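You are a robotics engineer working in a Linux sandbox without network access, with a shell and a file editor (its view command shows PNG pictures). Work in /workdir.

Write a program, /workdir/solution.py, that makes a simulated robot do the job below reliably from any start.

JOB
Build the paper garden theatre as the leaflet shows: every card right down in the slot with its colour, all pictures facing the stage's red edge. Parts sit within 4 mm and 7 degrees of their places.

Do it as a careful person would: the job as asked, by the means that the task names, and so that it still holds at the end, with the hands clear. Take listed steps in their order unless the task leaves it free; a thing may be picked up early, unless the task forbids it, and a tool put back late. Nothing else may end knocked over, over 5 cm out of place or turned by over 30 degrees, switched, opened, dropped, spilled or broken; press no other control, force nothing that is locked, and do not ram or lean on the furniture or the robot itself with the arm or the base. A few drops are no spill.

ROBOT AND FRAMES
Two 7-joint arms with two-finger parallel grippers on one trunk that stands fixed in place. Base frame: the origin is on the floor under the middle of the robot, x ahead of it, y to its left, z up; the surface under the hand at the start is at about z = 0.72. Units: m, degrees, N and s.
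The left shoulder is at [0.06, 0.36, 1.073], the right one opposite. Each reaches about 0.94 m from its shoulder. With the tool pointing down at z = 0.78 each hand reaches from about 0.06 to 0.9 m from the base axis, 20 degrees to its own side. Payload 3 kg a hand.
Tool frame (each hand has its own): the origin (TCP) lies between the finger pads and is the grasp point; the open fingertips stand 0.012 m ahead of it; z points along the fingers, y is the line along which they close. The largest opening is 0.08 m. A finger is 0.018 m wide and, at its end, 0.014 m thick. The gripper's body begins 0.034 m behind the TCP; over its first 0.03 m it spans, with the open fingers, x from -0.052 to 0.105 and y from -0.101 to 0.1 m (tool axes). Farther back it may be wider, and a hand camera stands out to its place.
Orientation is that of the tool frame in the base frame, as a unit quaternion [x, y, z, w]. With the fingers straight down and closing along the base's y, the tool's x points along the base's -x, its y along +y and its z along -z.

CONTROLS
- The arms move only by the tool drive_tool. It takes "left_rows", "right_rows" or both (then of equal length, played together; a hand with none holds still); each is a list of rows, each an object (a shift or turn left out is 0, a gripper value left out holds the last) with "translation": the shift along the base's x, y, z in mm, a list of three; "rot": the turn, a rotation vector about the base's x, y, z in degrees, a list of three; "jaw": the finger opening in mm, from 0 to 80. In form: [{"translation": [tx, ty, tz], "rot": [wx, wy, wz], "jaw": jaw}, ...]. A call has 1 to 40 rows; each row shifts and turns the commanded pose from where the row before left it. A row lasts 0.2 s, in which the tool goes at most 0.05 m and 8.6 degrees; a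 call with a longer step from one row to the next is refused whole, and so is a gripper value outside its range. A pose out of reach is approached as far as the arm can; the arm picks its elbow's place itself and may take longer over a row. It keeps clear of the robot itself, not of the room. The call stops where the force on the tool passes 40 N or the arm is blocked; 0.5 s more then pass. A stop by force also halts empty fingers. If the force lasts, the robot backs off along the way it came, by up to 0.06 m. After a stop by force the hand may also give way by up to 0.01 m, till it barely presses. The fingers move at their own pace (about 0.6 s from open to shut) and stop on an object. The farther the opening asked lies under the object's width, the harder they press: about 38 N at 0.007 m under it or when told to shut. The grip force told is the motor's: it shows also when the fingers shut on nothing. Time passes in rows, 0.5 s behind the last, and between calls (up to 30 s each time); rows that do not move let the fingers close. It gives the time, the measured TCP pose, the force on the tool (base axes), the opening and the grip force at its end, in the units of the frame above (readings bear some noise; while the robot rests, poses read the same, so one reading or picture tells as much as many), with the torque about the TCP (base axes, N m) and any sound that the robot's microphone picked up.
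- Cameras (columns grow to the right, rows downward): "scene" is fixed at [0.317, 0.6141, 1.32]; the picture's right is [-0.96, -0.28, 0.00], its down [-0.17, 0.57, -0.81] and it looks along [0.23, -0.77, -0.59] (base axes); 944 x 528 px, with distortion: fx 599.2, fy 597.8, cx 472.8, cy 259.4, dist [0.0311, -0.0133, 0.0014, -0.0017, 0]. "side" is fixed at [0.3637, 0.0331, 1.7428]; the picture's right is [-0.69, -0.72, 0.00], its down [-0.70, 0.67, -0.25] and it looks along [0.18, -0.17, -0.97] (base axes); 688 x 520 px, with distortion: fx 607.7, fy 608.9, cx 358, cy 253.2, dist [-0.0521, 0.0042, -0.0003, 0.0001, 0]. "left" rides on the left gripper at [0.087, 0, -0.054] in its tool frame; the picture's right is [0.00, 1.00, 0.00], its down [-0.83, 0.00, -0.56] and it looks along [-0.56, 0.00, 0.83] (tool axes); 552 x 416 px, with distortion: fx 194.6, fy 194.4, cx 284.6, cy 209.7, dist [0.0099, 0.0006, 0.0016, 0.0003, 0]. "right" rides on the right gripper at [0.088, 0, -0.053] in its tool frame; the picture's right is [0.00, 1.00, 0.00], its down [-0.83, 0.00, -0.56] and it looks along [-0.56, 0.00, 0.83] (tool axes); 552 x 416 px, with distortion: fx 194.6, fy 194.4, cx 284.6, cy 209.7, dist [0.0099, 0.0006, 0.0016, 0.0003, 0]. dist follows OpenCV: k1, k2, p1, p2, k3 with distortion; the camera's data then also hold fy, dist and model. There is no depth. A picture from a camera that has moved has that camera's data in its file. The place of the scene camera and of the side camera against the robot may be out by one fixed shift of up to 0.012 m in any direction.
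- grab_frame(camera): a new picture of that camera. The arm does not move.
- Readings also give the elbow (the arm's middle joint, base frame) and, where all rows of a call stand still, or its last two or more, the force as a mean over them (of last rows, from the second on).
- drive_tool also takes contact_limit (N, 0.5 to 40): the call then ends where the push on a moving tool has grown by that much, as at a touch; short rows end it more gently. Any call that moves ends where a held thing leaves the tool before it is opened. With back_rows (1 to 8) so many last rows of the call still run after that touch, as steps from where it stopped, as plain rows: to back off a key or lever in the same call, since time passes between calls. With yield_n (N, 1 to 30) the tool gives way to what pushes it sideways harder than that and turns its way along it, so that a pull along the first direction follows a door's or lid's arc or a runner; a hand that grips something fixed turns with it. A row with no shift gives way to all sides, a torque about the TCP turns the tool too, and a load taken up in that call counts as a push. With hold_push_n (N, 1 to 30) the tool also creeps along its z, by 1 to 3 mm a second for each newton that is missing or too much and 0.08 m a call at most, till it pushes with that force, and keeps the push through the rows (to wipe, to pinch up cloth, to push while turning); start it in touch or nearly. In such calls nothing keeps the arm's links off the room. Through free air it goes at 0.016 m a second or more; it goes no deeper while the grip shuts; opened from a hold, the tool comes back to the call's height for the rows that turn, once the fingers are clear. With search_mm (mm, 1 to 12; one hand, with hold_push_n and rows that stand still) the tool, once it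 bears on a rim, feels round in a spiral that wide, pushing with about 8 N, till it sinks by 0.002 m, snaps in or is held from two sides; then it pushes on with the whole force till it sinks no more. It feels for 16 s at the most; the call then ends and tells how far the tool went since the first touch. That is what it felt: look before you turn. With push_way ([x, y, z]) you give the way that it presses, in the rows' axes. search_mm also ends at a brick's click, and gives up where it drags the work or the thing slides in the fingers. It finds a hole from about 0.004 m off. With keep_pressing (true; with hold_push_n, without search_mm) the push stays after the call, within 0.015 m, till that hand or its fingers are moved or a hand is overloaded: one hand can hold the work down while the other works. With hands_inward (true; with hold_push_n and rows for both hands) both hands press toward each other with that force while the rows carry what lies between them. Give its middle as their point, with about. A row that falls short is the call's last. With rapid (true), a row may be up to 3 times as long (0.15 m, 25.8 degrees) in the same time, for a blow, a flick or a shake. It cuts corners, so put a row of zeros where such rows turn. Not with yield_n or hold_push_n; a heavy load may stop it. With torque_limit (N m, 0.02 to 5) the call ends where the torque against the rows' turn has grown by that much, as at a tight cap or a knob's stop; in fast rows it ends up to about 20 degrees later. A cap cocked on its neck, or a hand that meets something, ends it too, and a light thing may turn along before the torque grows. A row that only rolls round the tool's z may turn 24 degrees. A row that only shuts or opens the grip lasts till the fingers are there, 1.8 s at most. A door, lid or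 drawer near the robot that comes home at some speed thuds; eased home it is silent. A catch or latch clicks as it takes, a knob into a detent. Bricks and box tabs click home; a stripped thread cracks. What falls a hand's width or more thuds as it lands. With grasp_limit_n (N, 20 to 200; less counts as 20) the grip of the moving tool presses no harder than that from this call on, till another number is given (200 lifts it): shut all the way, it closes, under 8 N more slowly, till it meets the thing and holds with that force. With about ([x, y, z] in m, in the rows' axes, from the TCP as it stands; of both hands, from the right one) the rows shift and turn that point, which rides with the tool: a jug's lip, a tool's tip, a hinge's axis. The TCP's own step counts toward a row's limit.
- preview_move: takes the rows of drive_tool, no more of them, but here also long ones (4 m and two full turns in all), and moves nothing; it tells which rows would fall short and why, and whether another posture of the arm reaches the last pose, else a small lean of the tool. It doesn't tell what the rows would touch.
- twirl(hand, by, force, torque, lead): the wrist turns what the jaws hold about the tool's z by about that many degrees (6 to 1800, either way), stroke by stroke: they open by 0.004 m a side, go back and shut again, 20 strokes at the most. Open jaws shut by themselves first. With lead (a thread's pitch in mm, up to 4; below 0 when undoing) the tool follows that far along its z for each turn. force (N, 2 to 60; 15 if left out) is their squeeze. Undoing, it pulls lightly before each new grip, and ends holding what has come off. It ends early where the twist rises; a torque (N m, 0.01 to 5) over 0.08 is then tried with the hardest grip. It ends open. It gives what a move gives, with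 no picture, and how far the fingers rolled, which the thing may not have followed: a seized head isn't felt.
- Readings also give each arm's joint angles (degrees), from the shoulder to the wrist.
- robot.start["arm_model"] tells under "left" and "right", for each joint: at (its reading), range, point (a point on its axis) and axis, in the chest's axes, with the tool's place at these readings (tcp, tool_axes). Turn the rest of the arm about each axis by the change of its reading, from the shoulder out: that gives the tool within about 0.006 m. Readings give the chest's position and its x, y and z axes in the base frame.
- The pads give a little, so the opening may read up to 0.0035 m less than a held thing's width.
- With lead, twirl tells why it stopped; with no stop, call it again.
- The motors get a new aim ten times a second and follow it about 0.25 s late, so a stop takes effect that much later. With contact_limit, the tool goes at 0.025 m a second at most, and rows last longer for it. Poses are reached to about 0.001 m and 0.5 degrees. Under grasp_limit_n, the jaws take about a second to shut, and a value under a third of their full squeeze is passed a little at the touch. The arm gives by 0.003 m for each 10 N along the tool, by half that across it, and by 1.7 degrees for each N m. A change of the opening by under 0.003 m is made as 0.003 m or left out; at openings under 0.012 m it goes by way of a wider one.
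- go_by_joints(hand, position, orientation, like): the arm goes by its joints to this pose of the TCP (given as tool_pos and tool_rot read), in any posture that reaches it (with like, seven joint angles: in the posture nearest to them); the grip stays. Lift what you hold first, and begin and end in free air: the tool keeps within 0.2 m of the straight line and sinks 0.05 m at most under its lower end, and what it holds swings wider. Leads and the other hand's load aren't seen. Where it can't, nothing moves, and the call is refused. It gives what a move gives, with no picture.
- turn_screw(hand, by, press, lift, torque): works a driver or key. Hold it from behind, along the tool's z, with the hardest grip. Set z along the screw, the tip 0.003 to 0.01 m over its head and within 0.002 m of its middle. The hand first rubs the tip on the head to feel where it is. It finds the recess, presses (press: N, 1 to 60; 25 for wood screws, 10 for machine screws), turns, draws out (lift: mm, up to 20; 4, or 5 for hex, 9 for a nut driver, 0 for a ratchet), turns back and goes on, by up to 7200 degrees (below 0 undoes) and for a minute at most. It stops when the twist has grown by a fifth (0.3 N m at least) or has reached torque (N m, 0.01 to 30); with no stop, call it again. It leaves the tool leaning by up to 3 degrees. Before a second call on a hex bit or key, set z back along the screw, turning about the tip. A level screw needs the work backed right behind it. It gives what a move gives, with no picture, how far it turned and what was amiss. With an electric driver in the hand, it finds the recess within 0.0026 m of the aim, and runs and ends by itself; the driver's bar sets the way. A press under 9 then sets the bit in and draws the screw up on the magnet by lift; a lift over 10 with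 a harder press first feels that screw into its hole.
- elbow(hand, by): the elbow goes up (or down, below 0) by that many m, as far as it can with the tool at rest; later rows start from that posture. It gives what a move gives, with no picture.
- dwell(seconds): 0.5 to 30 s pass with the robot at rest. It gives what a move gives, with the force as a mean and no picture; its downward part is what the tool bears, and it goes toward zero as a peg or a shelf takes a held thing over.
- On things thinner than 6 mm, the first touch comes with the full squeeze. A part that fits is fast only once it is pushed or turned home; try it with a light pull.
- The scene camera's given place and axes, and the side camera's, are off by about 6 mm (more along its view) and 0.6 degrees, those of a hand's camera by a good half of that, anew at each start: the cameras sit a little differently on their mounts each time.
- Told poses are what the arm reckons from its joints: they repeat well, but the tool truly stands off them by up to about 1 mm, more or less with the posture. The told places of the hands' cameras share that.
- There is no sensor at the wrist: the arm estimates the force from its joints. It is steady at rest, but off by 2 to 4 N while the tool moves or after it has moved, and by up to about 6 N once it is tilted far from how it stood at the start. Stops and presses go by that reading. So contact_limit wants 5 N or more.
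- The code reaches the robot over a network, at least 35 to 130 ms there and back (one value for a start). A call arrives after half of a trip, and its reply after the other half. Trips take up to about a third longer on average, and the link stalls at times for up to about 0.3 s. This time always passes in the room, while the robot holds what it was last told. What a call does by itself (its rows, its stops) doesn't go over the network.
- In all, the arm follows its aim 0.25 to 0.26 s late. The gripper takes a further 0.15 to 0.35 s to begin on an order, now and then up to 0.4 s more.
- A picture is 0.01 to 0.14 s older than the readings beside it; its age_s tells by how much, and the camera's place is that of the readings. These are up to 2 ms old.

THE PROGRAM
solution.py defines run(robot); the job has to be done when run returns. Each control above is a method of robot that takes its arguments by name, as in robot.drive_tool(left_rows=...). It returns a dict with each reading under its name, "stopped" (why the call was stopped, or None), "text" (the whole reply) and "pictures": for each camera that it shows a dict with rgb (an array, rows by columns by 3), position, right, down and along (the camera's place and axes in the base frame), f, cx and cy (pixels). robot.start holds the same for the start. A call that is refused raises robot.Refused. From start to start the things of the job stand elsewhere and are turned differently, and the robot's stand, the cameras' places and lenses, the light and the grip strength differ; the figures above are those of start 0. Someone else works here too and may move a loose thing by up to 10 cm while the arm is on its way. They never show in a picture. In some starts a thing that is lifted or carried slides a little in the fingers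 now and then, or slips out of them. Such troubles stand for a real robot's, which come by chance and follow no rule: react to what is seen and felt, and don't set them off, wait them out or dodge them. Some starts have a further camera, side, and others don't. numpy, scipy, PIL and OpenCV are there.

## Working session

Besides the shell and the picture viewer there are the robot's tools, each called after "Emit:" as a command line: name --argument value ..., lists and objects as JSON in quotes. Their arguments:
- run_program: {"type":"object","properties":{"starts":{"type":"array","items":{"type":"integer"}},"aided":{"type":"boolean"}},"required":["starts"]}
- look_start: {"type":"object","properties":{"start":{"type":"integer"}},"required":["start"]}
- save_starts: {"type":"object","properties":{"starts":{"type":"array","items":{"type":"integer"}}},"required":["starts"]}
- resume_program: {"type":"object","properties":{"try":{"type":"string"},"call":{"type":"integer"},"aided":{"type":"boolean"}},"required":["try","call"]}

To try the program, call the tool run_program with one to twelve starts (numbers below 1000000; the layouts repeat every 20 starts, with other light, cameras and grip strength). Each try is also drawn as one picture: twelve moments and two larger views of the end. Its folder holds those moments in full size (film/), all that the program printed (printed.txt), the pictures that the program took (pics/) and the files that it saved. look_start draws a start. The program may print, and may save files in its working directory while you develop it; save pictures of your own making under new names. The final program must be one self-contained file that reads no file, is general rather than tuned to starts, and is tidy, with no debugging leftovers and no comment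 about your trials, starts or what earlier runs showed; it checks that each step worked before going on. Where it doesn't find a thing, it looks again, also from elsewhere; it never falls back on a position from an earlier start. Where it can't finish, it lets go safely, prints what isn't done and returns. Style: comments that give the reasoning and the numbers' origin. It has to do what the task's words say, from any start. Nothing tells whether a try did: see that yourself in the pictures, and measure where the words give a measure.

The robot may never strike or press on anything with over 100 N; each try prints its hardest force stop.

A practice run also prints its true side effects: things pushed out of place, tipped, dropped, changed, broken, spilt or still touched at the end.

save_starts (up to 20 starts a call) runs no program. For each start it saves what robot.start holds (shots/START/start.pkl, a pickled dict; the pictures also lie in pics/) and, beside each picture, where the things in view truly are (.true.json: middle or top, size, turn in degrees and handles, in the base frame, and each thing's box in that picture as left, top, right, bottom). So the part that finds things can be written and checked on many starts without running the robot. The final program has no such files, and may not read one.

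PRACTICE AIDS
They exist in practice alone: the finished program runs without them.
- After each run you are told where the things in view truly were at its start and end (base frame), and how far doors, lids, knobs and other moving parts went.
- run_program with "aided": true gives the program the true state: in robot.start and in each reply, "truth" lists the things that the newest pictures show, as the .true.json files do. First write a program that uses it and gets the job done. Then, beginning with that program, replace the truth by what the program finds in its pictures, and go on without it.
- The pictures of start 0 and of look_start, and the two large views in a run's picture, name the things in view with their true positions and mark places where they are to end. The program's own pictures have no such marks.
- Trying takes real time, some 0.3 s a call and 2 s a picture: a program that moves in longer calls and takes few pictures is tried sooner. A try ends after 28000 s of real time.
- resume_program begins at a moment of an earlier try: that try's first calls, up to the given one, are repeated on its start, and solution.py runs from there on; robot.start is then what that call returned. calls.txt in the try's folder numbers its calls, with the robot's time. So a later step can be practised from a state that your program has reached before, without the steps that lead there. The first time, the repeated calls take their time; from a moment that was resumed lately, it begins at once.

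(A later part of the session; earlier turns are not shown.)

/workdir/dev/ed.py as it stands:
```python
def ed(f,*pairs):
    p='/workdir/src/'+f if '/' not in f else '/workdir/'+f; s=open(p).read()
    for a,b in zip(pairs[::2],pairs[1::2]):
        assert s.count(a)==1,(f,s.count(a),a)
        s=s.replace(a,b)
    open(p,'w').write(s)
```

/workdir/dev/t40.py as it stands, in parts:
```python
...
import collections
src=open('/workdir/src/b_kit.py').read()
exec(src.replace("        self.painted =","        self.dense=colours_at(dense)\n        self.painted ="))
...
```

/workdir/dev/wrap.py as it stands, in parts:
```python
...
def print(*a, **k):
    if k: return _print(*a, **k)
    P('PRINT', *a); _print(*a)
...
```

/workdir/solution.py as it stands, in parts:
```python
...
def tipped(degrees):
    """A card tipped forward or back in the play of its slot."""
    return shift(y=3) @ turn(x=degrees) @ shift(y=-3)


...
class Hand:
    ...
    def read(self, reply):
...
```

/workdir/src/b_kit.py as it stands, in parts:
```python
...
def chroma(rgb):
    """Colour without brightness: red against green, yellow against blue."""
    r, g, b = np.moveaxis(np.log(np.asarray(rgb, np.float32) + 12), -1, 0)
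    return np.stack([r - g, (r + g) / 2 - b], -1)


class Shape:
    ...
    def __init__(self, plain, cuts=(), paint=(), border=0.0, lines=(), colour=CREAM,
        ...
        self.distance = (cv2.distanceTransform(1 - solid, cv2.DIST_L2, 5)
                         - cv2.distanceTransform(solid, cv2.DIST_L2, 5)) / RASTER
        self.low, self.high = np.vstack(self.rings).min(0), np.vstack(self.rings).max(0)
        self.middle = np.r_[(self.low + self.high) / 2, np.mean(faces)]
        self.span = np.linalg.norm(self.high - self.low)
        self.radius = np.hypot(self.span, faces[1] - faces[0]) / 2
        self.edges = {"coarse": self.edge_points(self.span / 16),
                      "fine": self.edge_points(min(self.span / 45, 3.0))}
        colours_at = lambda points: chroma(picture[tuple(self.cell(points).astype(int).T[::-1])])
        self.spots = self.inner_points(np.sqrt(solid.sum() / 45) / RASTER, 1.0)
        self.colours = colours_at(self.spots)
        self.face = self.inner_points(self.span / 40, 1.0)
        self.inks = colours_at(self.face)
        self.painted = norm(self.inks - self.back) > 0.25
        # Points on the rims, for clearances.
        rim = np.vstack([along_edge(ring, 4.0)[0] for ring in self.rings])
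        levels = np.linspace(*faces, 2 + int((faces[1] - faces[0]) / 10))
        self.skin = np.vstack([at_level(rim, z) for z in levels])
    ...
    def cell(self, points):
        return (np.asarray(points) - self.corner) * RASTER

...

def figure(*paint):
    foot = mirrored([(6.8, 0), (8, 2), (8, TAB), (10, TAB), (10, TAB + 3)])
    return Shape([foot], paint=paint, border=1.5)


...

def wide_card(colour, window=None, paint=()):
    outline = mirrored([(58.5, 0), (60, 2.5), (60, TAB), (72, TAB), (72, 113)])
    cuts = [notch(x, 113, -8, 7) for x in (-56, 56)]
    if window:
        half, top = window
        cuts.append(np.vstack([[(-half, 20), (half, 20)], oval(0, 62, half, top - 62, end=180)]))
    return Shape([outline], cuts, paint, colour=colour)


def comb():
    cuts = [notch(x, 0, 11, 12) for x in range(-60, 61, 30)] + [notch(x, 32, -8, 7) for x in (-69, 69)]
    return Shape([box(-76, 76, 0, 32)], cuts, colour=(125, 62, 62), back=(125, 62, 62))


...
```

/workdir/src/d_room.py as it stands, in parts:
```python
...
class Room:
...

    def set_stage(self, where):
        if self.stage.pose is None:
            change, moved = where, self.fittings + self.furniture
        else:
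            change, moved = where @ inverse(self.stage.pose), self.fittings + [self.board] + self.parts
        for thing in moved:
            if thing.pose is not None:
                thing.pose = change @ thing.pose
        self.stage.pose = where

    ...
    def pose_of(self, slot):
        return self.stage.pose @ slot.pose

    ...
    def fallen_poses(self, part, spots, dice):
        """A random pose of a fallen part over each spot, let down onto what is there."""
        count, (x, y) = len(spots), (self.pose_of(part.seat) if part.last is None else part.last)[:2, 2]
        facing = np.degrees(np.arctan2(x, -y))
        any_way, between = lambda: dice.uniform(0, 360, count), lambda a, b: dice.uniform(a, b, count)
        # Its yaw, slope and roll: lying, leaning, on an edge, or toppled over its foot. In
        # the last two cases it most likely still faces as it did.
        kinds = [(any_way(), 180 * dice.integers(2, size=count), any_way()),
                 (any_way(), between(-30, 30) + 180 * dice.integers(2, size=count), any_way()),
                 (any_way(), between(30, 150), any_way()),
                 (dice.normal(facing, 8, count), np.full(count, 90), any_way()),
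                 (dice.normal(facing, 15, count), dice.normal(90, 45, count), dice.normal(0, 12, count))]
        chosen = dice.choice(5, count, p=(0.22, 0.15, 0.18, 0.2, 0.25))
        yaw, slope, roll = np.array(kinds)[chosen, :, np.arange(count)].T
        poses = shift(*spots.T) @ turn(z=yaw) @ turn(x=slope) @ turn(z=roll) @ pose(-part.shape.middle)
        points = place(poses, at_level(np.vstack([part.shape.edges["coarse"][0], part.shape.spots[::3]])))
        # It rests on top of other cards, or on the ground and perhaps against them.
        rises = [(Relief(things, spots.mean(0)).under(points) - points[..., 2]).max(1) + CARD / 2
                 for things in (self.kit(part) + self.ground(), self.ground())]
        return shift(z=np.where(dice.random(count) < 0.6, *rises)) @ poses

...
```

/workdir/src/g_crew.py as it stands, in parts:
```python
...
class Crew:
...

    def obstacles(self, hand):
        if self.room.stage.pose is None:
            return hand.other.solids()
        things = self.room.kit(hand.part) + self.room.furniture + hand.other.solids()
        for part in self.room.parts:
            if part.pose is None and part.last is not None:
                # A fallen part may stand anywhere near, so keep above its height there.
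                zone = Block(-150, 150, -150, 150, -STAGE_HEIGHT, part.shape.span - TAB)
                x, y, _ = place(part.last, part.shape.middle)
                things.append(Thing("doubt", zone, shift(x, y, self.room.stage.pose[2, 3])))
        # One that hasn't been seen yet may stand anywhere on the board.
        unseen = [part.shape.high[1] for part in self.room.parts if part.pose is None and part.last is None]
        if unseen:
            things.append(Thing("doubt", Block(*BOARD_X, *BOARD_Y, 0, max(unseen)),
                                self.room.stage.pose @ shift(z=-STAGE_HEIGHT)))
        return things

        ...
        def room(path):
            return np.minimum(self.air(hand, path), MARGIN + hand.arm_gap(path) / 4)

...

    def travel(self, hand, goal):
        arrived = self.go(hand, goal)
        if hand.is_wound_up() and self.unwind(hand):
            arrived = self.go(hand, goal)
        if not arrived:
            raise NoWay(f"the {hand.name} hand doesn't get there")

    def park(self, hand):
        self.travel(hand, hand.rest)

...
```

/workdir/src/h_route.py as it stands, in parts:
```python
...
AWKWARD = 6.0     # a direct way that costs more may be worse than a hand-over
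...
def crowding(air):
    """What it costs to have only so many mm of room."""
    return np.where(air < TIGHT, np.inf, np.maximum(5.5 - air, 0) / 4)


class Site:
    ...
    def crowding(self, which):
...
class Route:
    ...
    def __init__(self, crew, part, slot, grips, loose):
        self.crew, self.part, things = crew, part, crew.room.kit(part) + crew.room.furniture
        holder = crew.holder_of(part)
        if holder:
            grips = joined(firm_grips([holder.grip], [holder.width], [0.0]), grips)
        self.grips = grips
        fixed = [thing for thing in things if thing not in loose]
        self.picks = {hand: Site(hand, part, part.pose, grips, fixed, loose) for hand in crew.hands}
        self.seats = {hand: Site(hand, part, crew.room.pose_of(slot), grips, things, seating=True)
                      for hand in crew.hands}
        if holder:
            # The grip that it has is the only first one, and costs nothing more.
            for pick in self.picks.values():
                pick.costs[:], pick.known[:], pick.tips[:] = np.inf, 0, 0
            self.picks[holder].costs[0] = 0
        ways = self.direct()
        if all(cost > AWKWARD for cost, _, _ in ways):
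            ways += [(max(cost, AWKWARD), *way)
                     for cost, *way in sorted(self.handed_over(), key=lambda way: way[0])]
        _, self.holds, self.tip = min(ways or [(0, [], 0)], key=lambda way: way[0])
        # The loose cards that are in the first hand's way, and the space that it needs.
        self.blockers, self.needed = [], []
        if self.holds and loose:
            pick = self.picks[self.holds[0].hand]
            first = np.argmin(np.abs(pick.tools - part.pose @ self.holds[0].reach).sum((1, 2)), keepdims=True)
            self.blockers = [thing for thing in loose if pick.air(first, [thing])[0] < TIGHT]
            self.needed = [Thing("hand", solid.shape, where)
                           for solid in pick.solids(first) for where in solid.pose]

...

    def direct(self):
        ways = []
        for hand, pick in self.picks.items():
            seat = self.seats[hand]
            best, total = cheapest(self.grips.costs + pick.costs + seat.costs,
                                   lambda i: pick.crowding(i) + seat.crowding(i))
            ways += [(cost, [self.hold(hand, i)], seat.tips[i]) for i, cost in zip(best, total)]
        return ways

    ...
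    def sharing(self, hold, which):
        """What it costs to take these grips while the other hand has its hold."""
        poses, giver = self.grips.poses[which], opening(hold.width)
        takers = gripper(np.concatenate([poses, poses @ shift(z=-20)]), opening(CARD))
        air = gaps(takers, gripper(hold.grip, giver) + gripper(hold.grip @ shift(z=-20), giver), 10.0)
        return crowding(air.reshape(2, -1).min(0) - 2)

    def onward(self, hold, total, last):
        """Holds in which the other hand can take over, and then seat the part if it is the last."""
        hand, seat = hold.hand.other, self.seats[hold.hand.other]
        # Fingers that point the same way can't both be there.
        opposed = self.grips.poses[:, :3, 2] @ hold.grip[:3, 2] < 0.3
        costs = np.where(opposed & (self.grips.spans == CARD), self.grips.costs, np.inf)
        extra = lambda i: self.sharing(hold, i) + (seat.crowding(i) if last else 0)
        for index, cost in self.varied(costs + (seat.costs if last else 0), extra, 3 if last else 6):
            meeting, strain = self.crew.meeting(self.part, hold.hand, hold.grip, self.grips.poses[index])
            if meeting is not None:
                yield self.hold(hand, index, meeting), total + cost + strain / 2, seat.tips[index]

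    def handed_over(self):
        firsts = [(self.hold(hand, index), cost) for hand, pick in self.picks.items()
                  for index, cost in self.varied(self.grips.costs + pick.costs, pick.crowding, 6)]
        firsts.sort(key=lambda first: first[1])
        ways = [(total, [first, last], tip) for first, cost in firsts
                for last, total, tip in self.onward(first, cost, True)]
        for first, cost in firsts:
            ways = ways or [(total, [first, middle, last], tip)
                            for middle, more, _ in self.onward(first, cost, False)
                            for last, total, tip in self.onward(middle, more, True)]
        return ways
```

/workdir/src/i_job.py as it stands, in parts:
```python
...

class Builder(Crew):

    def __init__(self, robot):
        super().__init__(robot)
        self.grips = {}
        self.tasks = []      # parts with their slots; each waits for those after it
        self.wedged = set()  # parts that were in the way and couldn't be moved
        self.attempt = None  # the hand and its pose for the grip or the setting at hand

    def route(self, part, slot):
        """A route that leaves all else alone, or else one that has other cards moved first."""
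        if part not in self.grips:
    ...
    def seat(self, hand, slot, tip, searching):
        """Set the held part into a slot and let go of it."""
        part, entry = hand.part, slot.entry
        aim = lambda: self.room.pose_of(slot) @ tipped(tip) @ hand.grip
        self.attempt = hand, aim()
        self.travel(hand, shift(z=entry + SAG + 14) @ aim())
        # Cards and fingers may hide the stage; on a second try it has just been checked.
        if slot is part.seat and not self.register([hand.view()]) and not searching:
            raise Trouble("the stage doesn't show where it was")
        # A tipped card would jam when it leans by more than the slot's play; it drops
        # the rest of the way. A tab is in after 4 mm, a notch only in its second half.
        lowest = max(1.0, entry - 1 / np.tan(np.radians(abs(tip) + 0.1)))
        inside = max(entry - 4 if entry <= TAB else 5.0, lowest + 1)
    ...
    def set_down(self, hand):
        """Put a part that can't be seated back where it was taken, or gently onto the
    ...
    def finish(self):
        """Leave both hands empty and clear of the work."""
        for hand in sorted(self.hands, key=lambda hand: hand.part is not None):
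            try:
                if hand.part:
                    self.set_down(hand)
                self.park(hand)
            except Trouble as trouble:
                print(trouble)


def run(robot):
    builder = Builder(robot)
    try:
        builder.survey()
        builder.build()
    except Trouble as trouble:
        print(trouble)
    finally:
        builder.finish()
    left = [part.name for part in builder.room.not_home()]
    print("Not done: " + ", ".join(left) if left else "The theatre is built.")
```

Emit:
run_program --starts '[367,373,388,394,401,416]'

```text
start 367: the program ran to its end; ended at 1253 s after 780 calls; force stops 0; side effects: none; picture: runs/030_start367/film.png
truly, at the start (base frame, m): card rose middle [0.415, -0.26, 0.756], turned -90.0 degrees; card tulip middle [0.415, -0.328, 0.757], turned -90.0 degrees; card daisy middle [0.415, -0.396, 0.757], turned -90.0 degrees; card lupin middle [0.415, -0.464, 0.758], turned -90.0 degrees; card toadstool middle [0.49, -0.26, 0.75], turned -90.0 degrees; card bird middle [0.49, -0.328, 0.753], turned -90.0 degrees; card butterfly middle [0.49, -0.396, 0.756], turned -90.0 degrees; card watering can middle [0.49, -0.464, 0.747], turned -90.0 degrees; card clipped tree middle [0.565, -0.26, 0.758], turned -90.0 degrees; card gate middle [0.565, -0.328, 0.749], turned -90.0 degrees; card backdrop middle [0.642, 0.08, 0.782], turned -90.0 degrees; card arch middle [0.468, 0.08, 0.782], turned -90.0 degrees; card arch middle [0.584, 0.08, 0.782], turned -90.0 degrees; card arch middle [0.41, 0.08, 0.782], turned -90.0 degrees; card arch middle [0.526, 0.08, 0.782], turned -90.0 degrees; card comb middle [0.53, 0.195, 0.742], turned 0.0 degrees
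truly, at the end (base frame, m): card rose middle [0.514, -0.162, 0.76], turned -90.0 degrees; card tulip middle [0.544, -0.157, 0.761], turned -90.0 degrees; card daisy middle [0.544, -0.085, 0.761], turned -90.0 degrees; card lupin middle [0.574, -0.094, 0.762], turned -90.0 degrees; card toadstool middle [0.481, -0.075, 0.754], turned -90.0 degrees; card bird middle [0.604, -0.137, 0.757], turned -90.0 degrees; card butterfly middle [0.574, -0.146, 0.76], turned -91.0 degrees; card watering can middle [0.481, -0.171, 0.751], turned -90.0 degrees; card clipped tree middle [0.604, -0.104, 0.762], turned -90.0 degrees; card gate middle [0.514, -0.12, 0.753], turned -90.0 degrees; card backdrop middle [0.619, -0.12, 0.786], turned -90.0 degrees; card arch middle [0.589, -0.12, 0.786], turned -90.0 degrees; card arch middle [0.559, -0.12, 0.786], turned -90.0 degrees; card arch middle [0.529, -0.12, 0.786], turned -90.0 degrees; card arch middle [0.499, -0.12, 0.786], turned -90.0 degrees; card comb middle [0.559, -0.176, 0.839], turned 0.0 degrees
The theatre is built.

start 373: the program ran to its end; ended at 1249 s after 769 calls; force stops 0; side effects: none; picture: runs/030_start373/film.png
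truly, at the start (base frame, m): card rose middle [0.615, -0.16, 0.756], turned -90.0 degrees; card tulip middle [0.615, -0.228, 0.757], turned -90.0 degrees; card daisy middle [0.615, -0.296, 0.757], turned -90.0 degrees; card lupin middle [0.615, -0.364, 0.758], turned -90.0 degrees; card toadstool middle [0.69, -0.16, 0.75], turned -90.0 degrees; card bird middle [0.69, -0.228, 0.753], turned -90.0 degrees; card butterfly middle [0.69, -0.296, 0.756], turned -90.0 degrees; card watering can middle [0.69, -0.364, 0.747], turned -90.0 degrees; card clipped tree middle [0.765, -0.16, 0.758], turned -90.0 degrees; card gate middle [0.765, -0.228, 0.749], turned -90.0 degrees; card backdrop middle [0.842, 0.18, 0.782], turned -90.0 degrees; card arch middle [0.668, 0.18, 0.782], turned -90.0 degrees; card arch middle [0.784, 0.18, 0.782], turned -90.0 degrees; card arch middle [0.61, 0.18, 0.782], turned -90.0 degrees; card arch middle [0.726, 0.18, 0.782], turned -90.0 degrees; card comb middle [0.73, 0.295, 0.742], turned 0.0 degrees
truly, at the end (base frame, m): card rose middle [0.714, -0.061, 0.76], turned -90.0 degrees; card tulip middle [0.744, -0.056, 0.761], turned -90.0 degrees; card daisy middle [0.744, 0.016, 0.761], turned -90.0 degrees; card lupin middle [0.774, 0.007, 0.762], turned -90.0 degrees; card toadstool middle [0.682, 0.025, 0.754], turned -90.0 degrees; card bird middle [0.805, -0.037, 0.757], turned -90.0 degrees; card butterfly middle [0.774, -0.047, 0.76], turned -90.0 degrees; card watering can middle [0.681, -0.071, 0.751], turned -90.0 degrees; card clipped tree middle [0.804, -0.004, 0.762], turned -90.0 degrees; card gate middle [0.715, -0.021, 0.753], turned -90.0 degrees; card backdrop middle [0.82, -0.02, 0.786], turned -90.0 degrees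; card arch middle [0.79, -0.02, 0.786], turned -90.0 degrees; card arch middle [0.76, -0.02, 0.786], turned -90.0 degrees; card arch middle [0.73, -0.02, 0.786], turned -90.0 degrees; card arch middle [0.699, -0.02, 0.786], turned -90.0 degrees; card comb middle [0.759, -0.076, 0.839], turned 0.0 degrees
the pink arch doesn't go into its slot; looking again
The theatre is built.

start 388: the program ran to its end; ended at 1265 s after 767 calls; force stops 0; side effects: none; picture: runs/030_start388/film.png
truly, at the start (base frame, m): card rose middle [0.415, -0.31, 0.756], turned -90.0 degrees; card tulip middle [0.415, -0.378, 0.757], turned -90.0 degrees; card daisy middle [0.415, -0.446, 0.757], turned -90.0 degrees; card lupin middle [0.415, -0.514, 0.758], turned -90.0 degrees; card toadstool middle [0.49, -0.31, 0.75], turned -90.0 degrees; card bird middle [0.49, -0.378, 0.753], turned -90.0 degrees; card butterfly middle [0.49, -0.446, 0.756], turned -90.0 degrees; card watering can middle [0.49, -0.514, 0.747], turned -90.0 degrees; card clipped tree middle [0.565, -0.31, 0.758], turned -90.0 degrees; card gate middle [0.565, -0.378, 0.749], turned -90.0 degrees; card backdrop middle [0.642, 0.03, 0.782], turned -90.0 degrees; card arch middle [0.468, 0.03, 0.782], turned -90.0 degrees; card arch middle [0.584, 0.03, 0.782], turned -90.0 degrees; card arch middle [0.41, 0.03, 0.782], turned -90.0 degrees; card arch middle [0.526, 0.03, 0.782], turned -90.0 degrees; card comb middle [0.53, 0.145, 0.742], turned 0.0 degrees
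truly, at the end (base frame, m): card rose middle [0.514, -0.211, 0.76], turned -90.0 degrees; card tulip middle [0.544, -0.206, 0.761], turned -90.0 degrees; card daisy middle [0.544, -0.134, 0.761], turned -90.0 degrees; card lupin middle [0.574, -0.143, 0.762], turned -90.0 degrees; card toadstool middle [0.481, -0.125, 0.754], turned -90.0 degrees; card bird middle [0.604, -0.187, 0.757], turned -90.0 degrees; card butterfly middle [0.574, -0.196, 0.76], turned -90.0 degrees; card watering can middle [0.481, -0.22, 0.751], turned -90.0 degrees; card clipped tree middle [0.604, -0.154, 0.762], turned -90.0 degrees; card gate middle [0.514, -0.17, 0.753], turned -90.0 degrees; card backdrop middle [0.619, -0.17, 0.786], turned -90.0 degrees; card arch middle [0.589, -0.17, 0.786], turned -90.0 degrees; card arch middle [0.559, -0.17, 0.786], turned -90.0 degrees; card arch middle [0.529, -0.17, 0.786], turned -90.0 degrees; card arch middle [0.499, -0.17, 0.786], turned -90.0 degrees; card comb middle [0.559, -0.226, 0.839], turned 0.0 degrees
the pink arch slipped out of the right hand; looking again
The theatre is built.

start 394: the program ran to its end; ended at 1205 s after 739 calls; force stops 0; side effects: none; picture: runs/030_start394/film.png
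truly, at the start (base frame, m): card rose middle [0.415, -0.16, 0.756], turned -90.0 degrees; card tulip middle [0.415, -0.228, 0.757], turned -90.0 degrees; card daisy middle [0.415, -0.296, 0.757], turned -90.0 degrees; card lupin middle [0.415, -0.364, 0.758], turned -90.0 degrees; card toadstool middle [0.49, -0.16, 0.75], turned -90.0 degrees; card bird middle [0.49, -0.228, 0.753], turned -90.0 degrees; card butterfly middle [0.49, -0.296, 0.756], turned -90.0 degrees; card watering can middle [0.49, -0.364, 0.747], turned -90.0 degrees; card clipped tree middle [0.565, -0.16, 0.758], turned -90.0 degrees; card gate middle [0.565, -0.228, 0.749], turned -90.0 degrees; card backdrop middle [0.642, 0.18, 0.782], turned -90.0 degrees; card arch middle [0.468, 0.18, 0.782], turned -90.0 degrees; card arch middle [0.584, 0.18, 0.782], turned -90.0 degrees; card arch middle [0.41, 0.18, 0.782], turned -90.0 degrees; card arch middle [0.526, 0.18, 0.782], turned -90.0 degrees; card comb middle [0.53, 0.295, 0.742], turned 0.0 degrees
truly, at the end (base frame, m): card rose middle [0.515, -0.062, 0.76], turned -90.0 degrees; card tulip middle [0.546, -0.056, 0.761], turned -90.0 degrees; card daisy middle [0.545, 0.016, 0.761], turned -90.0 degrees; card lupin middle [0.576, 0.007, 0.762], turned -90.0 degrees; card toadstool middle [0.482, 0.024, 0.754], turned -90.0 degrees; card bird middle [0.605, -0.037, 0.757], turned -90.0 degrees; card butterfly middle [0.576, -0.046, 0.76], turned -90.0 degrees; card watering can middle [0.483, -0.071, 0.751], turned -89.0 degrees; card clipped tree middle [0.605, -0.004, 0.762], turned -90.0 degrees; card gate middle [0.516, -0.021, 0.753], turned -90.0 degrees; card backdrop middle [0.62, -0.019, 0.786], turned -90.0 degrees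; card arch middle [0.59, -0.02, 0.786], turned -90.0 degrees; card arch middle [0.561, -0.02, 0.786], turned -90.0 degrees; card arch middle [0.531, -0.02, 0.786], turned -90.0 degrees; card arch middle [0.501, -0.02, 0.786], turned -90.0 degrees; card comb middle [0.561, -0.076, 0.839], turned 0.0 degrees
The theatre is built.

start 401: the program ran to its end; ended at 1230 s after 749 calls; force stops 0; side effects: none; picture: runs/030_start401/film.png
truly, at the start (base frame, m): card rose middle [0.615, -0.16, 0.756], turned -90.0 degrees; card tulip middle [0.615, -0.228, 0.757], turned -90.0 degrees; card daisy middle [0.615, -0.296, 0.757], turned -90.0 degrees; card lupin middle [0.615, -0.364, 0.758], turned -90.0 degrees; card toadstool middle [0.69, -0.16, 0.75], turned -90.0 degrees; card bird middle [0.69, -0.228, 0.753], turned -90.0 degrees; card butterfly middle [0.69, -0.296, 0.756], turned -90.0 degrees; card watering can middle [0.69, -0.364, 0.747], turned -90.0 degrees; card clipped tree middle [0.765, -0.16, 0.758], turned -90.0 degrees; card gate middle [0.765, -0.228, 0.749], turned -90.0 degrees; card backdrop middle [0.842, 0.18, 0.782], turned -90.0 degrees; card arch middle [0.668, 0.18, 0.782], turned -90.0 degrees; card arch middle [0.784, 0.18, 0.782], turned -90.0 degrees; card arch middle [0.61, 0.18, 0.782], turned -90.0 degrees; card arch middle [0.726, 0.18, 0.782], turned -90.0 degrees; card comb middle [0.73, 0.295, 0.742], turned 0.0 degrees
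truly, at the end (base frame, m): card rose middle [0.716, -0.062, 0.76], turned -90.0 degrees; card tulip middle [0.746, -0.057, 0.761], turned -90.0 degrees; card daisy middle [0.745, 0.016, 0.761], turned -90.0 degrees; card lupin middle [0.776, 0.007, 0.762], turned -90.0 degrees; card toadstool middle [0.682, 0.024, 0.754], turned -90.0 degrees; card bird middle [0.806, -0.037, 0.757], turned -90.0 degrees; card butterfly middle [0.776, -0.047, 0.76], turned -90.0 degrees; card watering can middle [0.683, -0.071, 0.751], turned -90.0 degrees; card clipped tree middle [0.806, -0.004, 0.762], turned -90.0 degrees; card gate middle [0.716, -0.021, 0.753], turned -90.0 degrees; card backdrop middle [0.821, -0.019, 0.786], turned -90.0 degrees; card arch middle [0.791, -0.02, 0.786], turned -90.0 degrees; card arch middle [0.761, -0.02, 0.786], turned -90.0 degrees; card arch middle [0.731, -0.02, 0.786], turned -90.0 degrees; card arch middle [0.701, -0.02, 0.786], turned -90.0 degrees; card comb middle [0.761, -0.076, 0.839], turned 0.0 degrees
the sign doesn't go into its slot; looking again
The theatre is built.

start 416: the program ran to its end; ended at 1336 s after 784 calls; force stops 0; side effects: none; picture: runs/030_start416/film.png
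truly, at the start (base frame, m): card rose middle [0.415, -0.31, 0.756], turned -90.0 degrees; card tulip middle [0.415, -0.378, 0.757], turned -90.0 degrees; card daisy middle [0.415, -0.446, 0.757], turned -90.0 degrees; card lupin middle [0.415, -0.514, 0.758], turned -90.0 degrees; card toadstool middle [0.49, -0.31, 0.75], turned -90.0 degrees; card bird middle [0.49, -0.378, 0.753], turned -90.0 degrees; card butterfly middle [0.49, -0.446, 0.756], turned -90.0 degrees; card watering can middle [0.49, -0.514, 0.747], turned -90.0 degrees; card clipped tree middle [0.565, -0.31, 0.758], turned -90.0 degrees; card gate middle [0.565, -0.378, 0.749], turned -90.0 degrees; card backdrop middle [0.642, 0.03, 0.782], turned -90.0 degrees; card arch middle [0.468, 0.03, 0.782], turned -90.0 degrees; card arch middle [0.584, 0.03, 0.782], turned -90.0 degrees; card arch middle [0.41, 0.03, 0.782], turned -90.0 degrees; card arch middle [0.526, 0.03, 0.782], turned -90.0 degrees; card comb middle [0.53, 0.145, 0.742], turned 0.0 degrees
truly, at the end (base frame, m): card rose middle [0.515, -0.212, 0.76], turned -90.0 degrees; card tulip middle [0.545, -0.207, 0.761], turned -90.0 degrees; card daisy middle [0.545, -0.134, 0.761], turned -90.0 degrees; card lupin middle [0.575, -0.144, 0.762], turned -90.0 degrees; card toadstool middle [0.482, -0.126, 0.754], turned -90.0 degrees; card bird middle [0.605, -0.187, 0.757], turned -90.0 degrees; card butterfly middle [0.575, -0.197, 0.76], turned -90.0 degrees; card watering can middle [0.482, -0.221, 0.751], turned -90.0 degrees; card clipped tree middle [0.605, -0.155, 0.762], turned -90.0 degrees; card gate middle [0.515, -0.171, 0.753], turned -90.0 degrees; card backdrop middle [0.62, -0.17, 0.786], turned -90.0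 degrees; card arch middle [0.59, -0.17, 0.786], turned -90.0 degrees; card arch middle [0.56, -0.17, 0.786], turned -90.0 degrees; card arch middle [0.53, -0.17, 0.786], turned -90.0 degrees; card arch middle [0.5, -0.17, 0.786], turned -90.0 degrees; card comb middle [0.56, -0.226, 0.839], turned 0.0 degrees
the right comb is 1.3 mm and 6.9 degrees off; looking again
the sign doesn't go into its slot; looking again
The theatre is built.
```

```bash
cd /workdir; python3 dev/dig.py 30 | cut -c1-260; for s in 367 373 388 394 401 416; do grep "measure.*\(sign\|comb\)" runs/030_start$s/log.txt | tail -1 | cut -c1-120; done; ls runs/030_start367/film | head -20; cat > dev/ends.py <<'E'
import sys,glob,cv2,numpy as np
run=int(sys.argv[1]); ims=[]
for d in sorted(glob.glob(f'/workdir/runs/{run:03d}_*')):
    f=cv2.imread(d+'/film.png'); h,w=f.shape[:2]
    im=cv2.imread(sorted(glob.glob(d+'/film/*'))[-1]); ims.append(cv2.resize(im,(660,int(660*im.shape[0]/im.shape[1]))))
print([i.shape for i in ims])
E
python3 dev/ends.py 30
```

```text
== 0_start367
  HOME bird None : @106UNWT Rr3 took s1
  HOME butterfly None : Rr3 took @264UNWT s1
  HOME daisy None : Rr3 took s1 @387UNWT
  HOME sign None : Rr3 @746UNWT Rr3 took s1
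  END 607 MB 193 cpu @780<The theatre is built.>
== 0_start373
  HOME pink arch None : Rl3 took s11 @614<pink arch doesn't go into its slot> @627UNWT Rl3 s0
  HOME right comb None : Rl3 Rl3 took s6 s5 s2
  END 523 MB 199 cpu @769<The theatre is built.>
== 0_start388
  HOME green arch None : Rr3 took s1 @518UNWT
  HOME pink arch None : Rr3 took @603STOP:slip @603<slip> Rr3 took s0
  END 523 MB 201 cpu @767<The theatre is built.>
== 0_start394
  HOME purple arch None : Rl3 took s6 @591UNWT
  HOME pink arch None : Rl3 @601UNWT took s0
  HOME sign None : Rr3 @704UNWT took s4
  END 458 MB 166 cpu @739<The theatre is built.>
== 0_start401
  HOME sign None : Rr3 took s6 @704<sign doesn't go into its slot> Rr3 s0
  END 494 MB 191 cpu @749<The theatre is built.>
== 0_start416
  HOME green arch None : Rr3 Rr3 took s1 @543UNWT
  HOME right comb None : Rr3 Rr3 took s9 s4 s0 @678<right comb is 1.3 mm and 6.9 degrees off> Rr3
  HOME sign None : Rr3 took s5 @742<sign doesn't go into its slot> Rr3 s0
  END 566 MB 196 cpu @784<The theatre is built.>
[778 1248s 1818r]   measure 110 sign [-1.  -0.8  0.5 -0.  -0.  -0. ] e0.77 c0.45 v0.96 [0.93, 0.96] 
[767 1244s 1933r]   measure 107 sign [-0.9 -1.2 -0.2 -0.   0.   0. ] e0.80 c0.40 v0.96 [0.94, 0.95] 
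[763 1256s 1817r]   measure 106 sign [-0.2 -0.8  0.4 -0.  -0.   0. ] e0.73 c0.55 v0.78 [0.89, 0.99] 
[736 1198s 1743r]   measure 103 sign [-2.5 -1.3  0.3 -0.  -0.  -0. ] e0.74 c0.25 v0.96 [0.8, 0.87] 
[747 1224s 1886r]   measure 103 sign [-1.5 -1.3 -0.3 -0.   0.   0. ] e0.72 c0.38 v0.95 [0.81, 0.91] 
[781 1328s 1963r]   measure 123 sign [-1.8 -2.1  0.2  0.   0.   0. ] e0.75 c0.51 v0.94 [0.89, 1.02] 
00_0s.png
01_54s.png
02_82s.png
03_118s.png
04_229s.png
05_297s.png
06_417s.png
07_517s.png
08_707s.png
09_976s.png
10_1085s.png
11_1253s.png
[(412, 660, 3), (412, 660, 3), (412, 660, 3), (412, 660, 3), (412, 660, 3), (412, 660, 3)]
```

View /workdir/runs/030_start416/film.png

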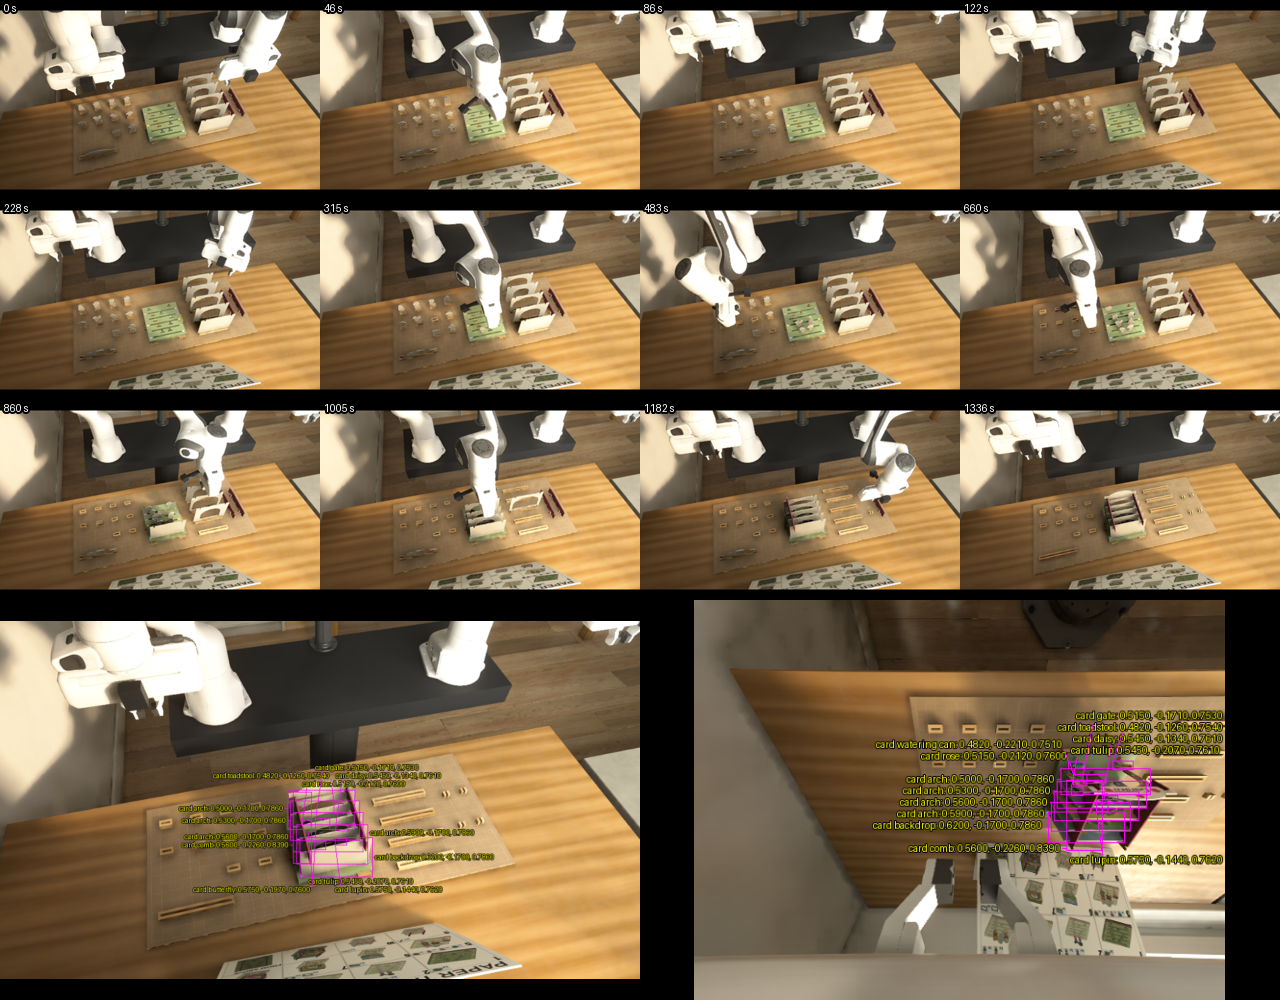

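```bash
cd /workdir && ls runs/030_start416/pics | tail -4; cat > dev/ends.py <<'E'
import sys,glob,cv2,numpy as np
run=int(sys.argv[1]); k=int(sys.argv[2]) if len(sys.argv)>2 else -2; ims=[]
for d in sorted(glob.glob(f'/workdir/runs/{run:03d}_*')):
    im=cv2.imread(sorted(glob.glob(d+'/pics/*.png'),key=lambda f:int(f.split('/')[-1].split('_')[0]))[k])
    im=cv2.resize(im,(552,416)); im=np.uint8(255*(im/255.)**0.75)
    cv2.putText(im,d.split('start')[-1],(5,22),0,0.8,(0,255,255),2); ims.append(im)
while len(ims)%3: ims.append(0*ims[0])
cv2.imwrite('/workdir/v/a.png',np.vstack([np.hstack(ims[i:i+3]) for i in range(0,len(ims),3)]))
E
python3 dev/ends.py 30 -2; grep "measure.*right comb" runs/030_start416/log.txt runs/029_start306/log.txt | cut -c1-190
```

```text
835_right.json
835_right.png
838_right.json
838_right.png
runs/030_start416/log.txt:[648 1087s 1608r]   measure 101 right comb [-0.1 -2.2 -2.1  0.   0.3  0. ] e0.74 c0.73 v0.92 [0.97, 1.07] 
runs/030_start416/log.txt:[651 1094s 1615r]   measure 103 right comb [ 0.  -0.1 -0.   0.   0.  -0. ] e0.75 c0.72 v0.91 [0.97, 1.07, 0.32] 
runs/030_start416/log.txt:[678 1138s 1689r]   measure 105 right comb [ 0.1 -0.5 -0.8  6.9  0.  -0. ] e0.76 c0.73 v0.88 [1.07, 1.01] 
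runs/030_start416/log.txt:[687 1155s 1706r]   measure 108 right comb [-0.4 -0.1  1.5 -6.9  0.   0. ] e0.72 c0.71 v0.86 [0.99, 1.03] 
runs/029_start306/log.txt:[618 988s 1783r]   measure 88 right comb [ 0.7 -0.1 -1.8  0.  -0.1 -0. ] e0.76 c0.77 v0.83 [1.09, 1.06] 
runs/029_start306/log.txt:[621 993s 1787r]   measure 89 right comb [ 0.1  0.5  0.7  0.  -0.  -0. ] e0.76 c0.76 v0.83 [1.07, 1.06, 0.47] 
runs/029_start306/log.txt:[643 1031s 1847r]   measure 91 right comb [-0.1 -1.2 -1.4  6.3 -0.  -0. ] e0.75 c0.73 v0.88 [1.1, 0.98] 
runs/029_start306/log.txt:[653 1049s 1867r]   measure 94 right comb [-0.3  0.5  1.8 -6.3 -0.   0. ] e0.70 c0.66 v0.86 [0.99, 0.94] 
```

View /workdir/v/a.png

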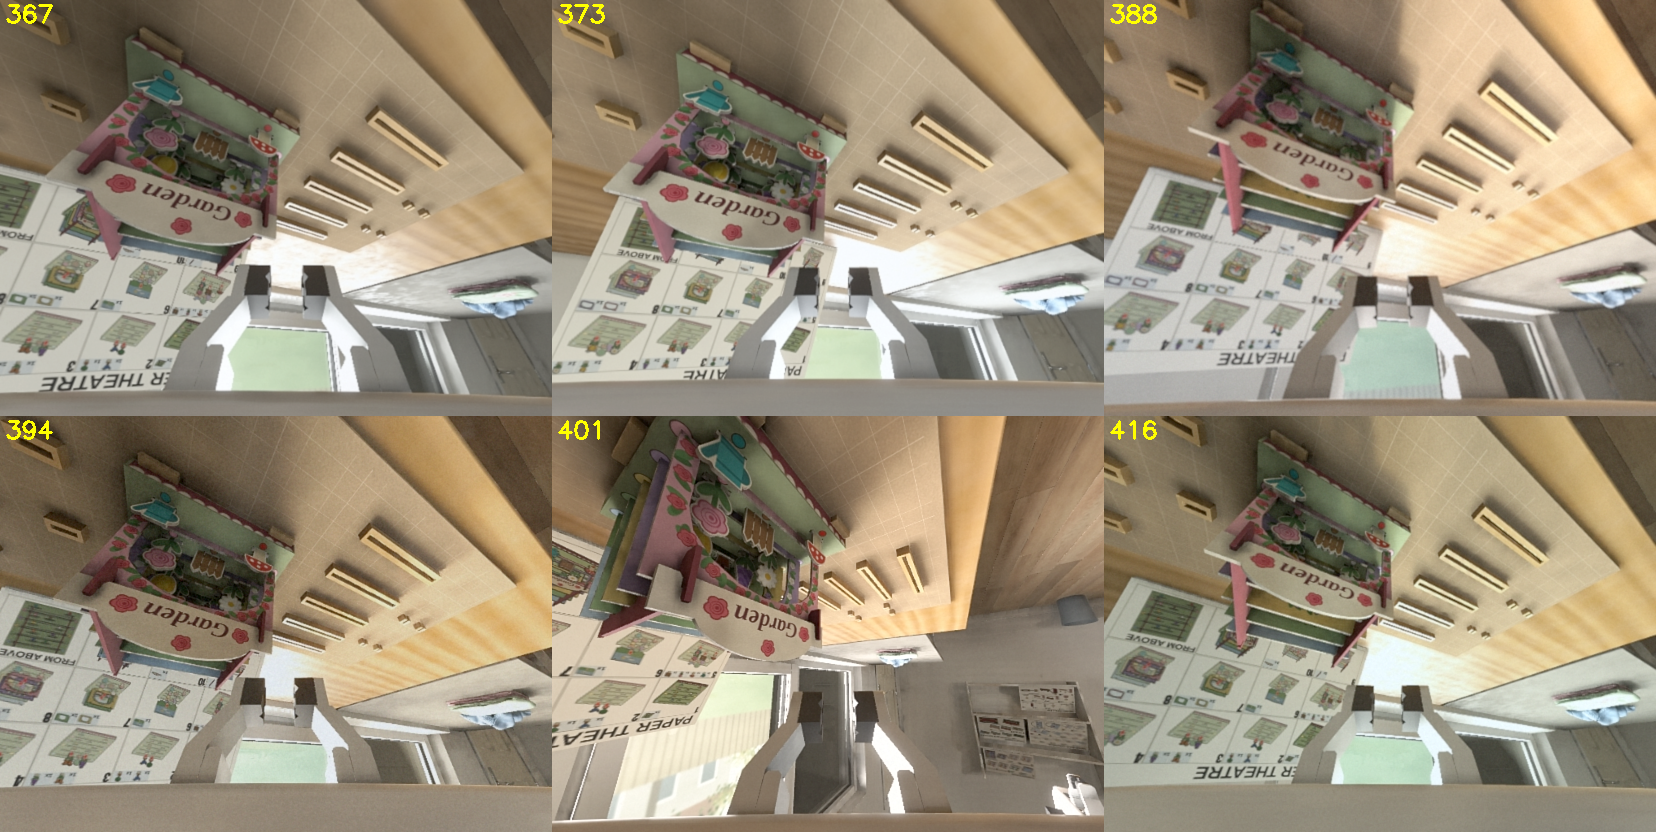

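```bash
cd /workdir && cat > /tmp/e7.py <<'E'
exec(open('/workdir/dev/ed.py').read())
ed('i_job.py','''            try:
                if hand.part:
                    self.set_down(hand)
                self.park(hand)
            except Trouble as trouble:
                print(trouble)
''','''            for action in (self.set_down, self.park) if hand.part else (self.park,):
                try:
                    action(hand)
                except Trouble as trouble:
                    print(trouble)
''','''class Builder(Crew):

''','''class Builder(Crew):
    """Takes the parts one by one, sets them into their slots and mends what goes wrong."""

''','''def run(robot):
''','''def run(robot):
    """Build the theatre, leave the hands clear, and tell what isn't done."""
''')
ed('g_crew.py','''    def obstacles(self, hand):
''','''    def obstacles(self, hand):
        """All that a hand has to keep clear of, with the places where a lost part may be."""
''','''    def travel(self, hand, goal):
''','''    def travel(self, hand, goal):
        """Go to a pose, by way of an easier posture if the arm has wound itself up."""
''')
ed('h_route.py','''    def direct(self):
''','''    def direct(self):
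        """Each hand's best way to do it alone: the cost, the holds and the card's tip."""
''','''    def handed_over(self):
''','''    def handed_over(self):
        """Ways with one hand-over or, if there are none, with two."""
''','''            ways += [(max(cost, AWKWARD), *way)
''','''            # Among equals the first wins, so the cheapest hand-over goes first.
            ways += [(max(cost, AWKWARD), *way)
''')
ed('b_kit.py','''        colours_at = lambda points: chroma(picture[tuple(self.cell(points).astype(int).T[::-1])])
''','''
        def colours_at(points):
            return chroma(picture[tuple(self.cell(points).astype(int).T[::-1])])

        # A few spots rate a pose by its colours; many tell the front from the back.
''','''def figure(*paint):
''','''def figure(*paint):
    """A small card: its painted figure on a 16 mm tab with shoulders."""
''','''def wide_card(colour, window=None, paint=()):
''','''def wide_card(colour, window=None, paint=()):
    """A 144 x 113 mm card on a 120 mm tab, with two notches on top for the combs."""
''','''def comb():
''','''def comb():
    """A strip with five notches below for the wide cards, and one on top at each end."""
''')
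ed('d_room.py','''        any_way, between = lambda: dice.uniform(0, 360, count), lambda a, b: dice.uniform(a, b, count)
''','''
        def between(low, high):
            return dice.uniform(low, high, count)

        def any_way():
            return between(0, 360)

''','''    def set_stage(self, where):
''','''    def set_stage(self, where):
        """Put the stage there; the board and all on it go along."""
''')
ed('h_route.py','''        extra = lambda i: self.sharing(hold, i) + (seat.crowding(i) if last else 0)
''','''
        def extra(which):
            return self.sharing(hold, which) + (seat.crowding(which) if last else 0)

''')
ed('i_job.py','''        aim = lambda: self.room.pose_of(slot) @ tipped(tip) @ hand.grip
''','''
        def aim():
            """The tool's pose with the part right down, as the stage was last measured."""
            return self.room.pose_of(slot) @ tipped(tip) @ hand.grip

''')
E
python3 /tmp/e7.py; dev/mk.sh; python3 dev/lint.py | grep -v "unused local"; awk 'length>110' solution.py; grep -n "= lambda" solution.py; sed -n '/^def kit_parts/,/^    cards/p' solution.py | head -3; grep -n "#" solution.py | grep -iv "^[0-9]*:# ---" | grep -i "seen\b.*run\|trial\|earlier run\|start [0-9]\|practice\|debug"; OMP_NUM_THREADS=1 python3 dev/t37.py /workdir/solution.py; md5sum solution.py; tail -32 solution.py
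```

```text
2375 solution.py
unused []
['# What has failed is tried in another way next time.']
def kit_parts():
    """The parts in the leaflet's order; each slot is the one with the part's colour."""
    cards = [
440bb161c345 f37522 1a059f0 325c 3d90 3fd2 31d9 - 358f a9504bca3f2a 6f1cd7 675216 8928bb0 325c 3d90 3fd2 31d9 - 358f 6a9e2a761806 d774db N 952d9c0 325c 3d90 3fd2 31d9 - 358f
5d97144a568ffa1e6e4a2d9dd30ca0d1  solution.py
            card = place(tool @ inverse(hand.grip), part.shape.skin)
            tools.append(pose(spot - np.r_[card[:, :2].mean(0), card[:, 2].min()]) @ tool)
        for tool in tools:
            above = shift(z=LIFT + SAG) @ tool
            if np.isfinite(hand.strain(above)) and self.air(hand, above[None])[0] > 3:
                self.travel(hand, above)
                self.sink(hand, tool, (15, 8, -2))
                self.let_go(hand, hand.width, hand.tool @ shift(z=-STANDOFF))
                return

    def finish(self):
        """Leave both hands empty and clear of the work."""
        for hand in sorted(self.hands, key=lambda hand: hand.part is not None):
            for action in (self.set_down, self.park) if hand.part else (self.park,):
                try:
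                    action(hand)
                except Trouble as trouble:
                    print(trouble)


def run(robot):
    """Build the theatre, leave the hands clear, and tell what isn't done."""
    builder = Builder(robot)
    try:
        builder.survey()
        builder.build()
    except Trouble as trouble:
        print(trouble)
    finally:
        builder.finish()
    left = [part.name for part in builder.room.not_home()]
    print("Not done: " + ", ".join(left) if left else "The theatre is built.")
```

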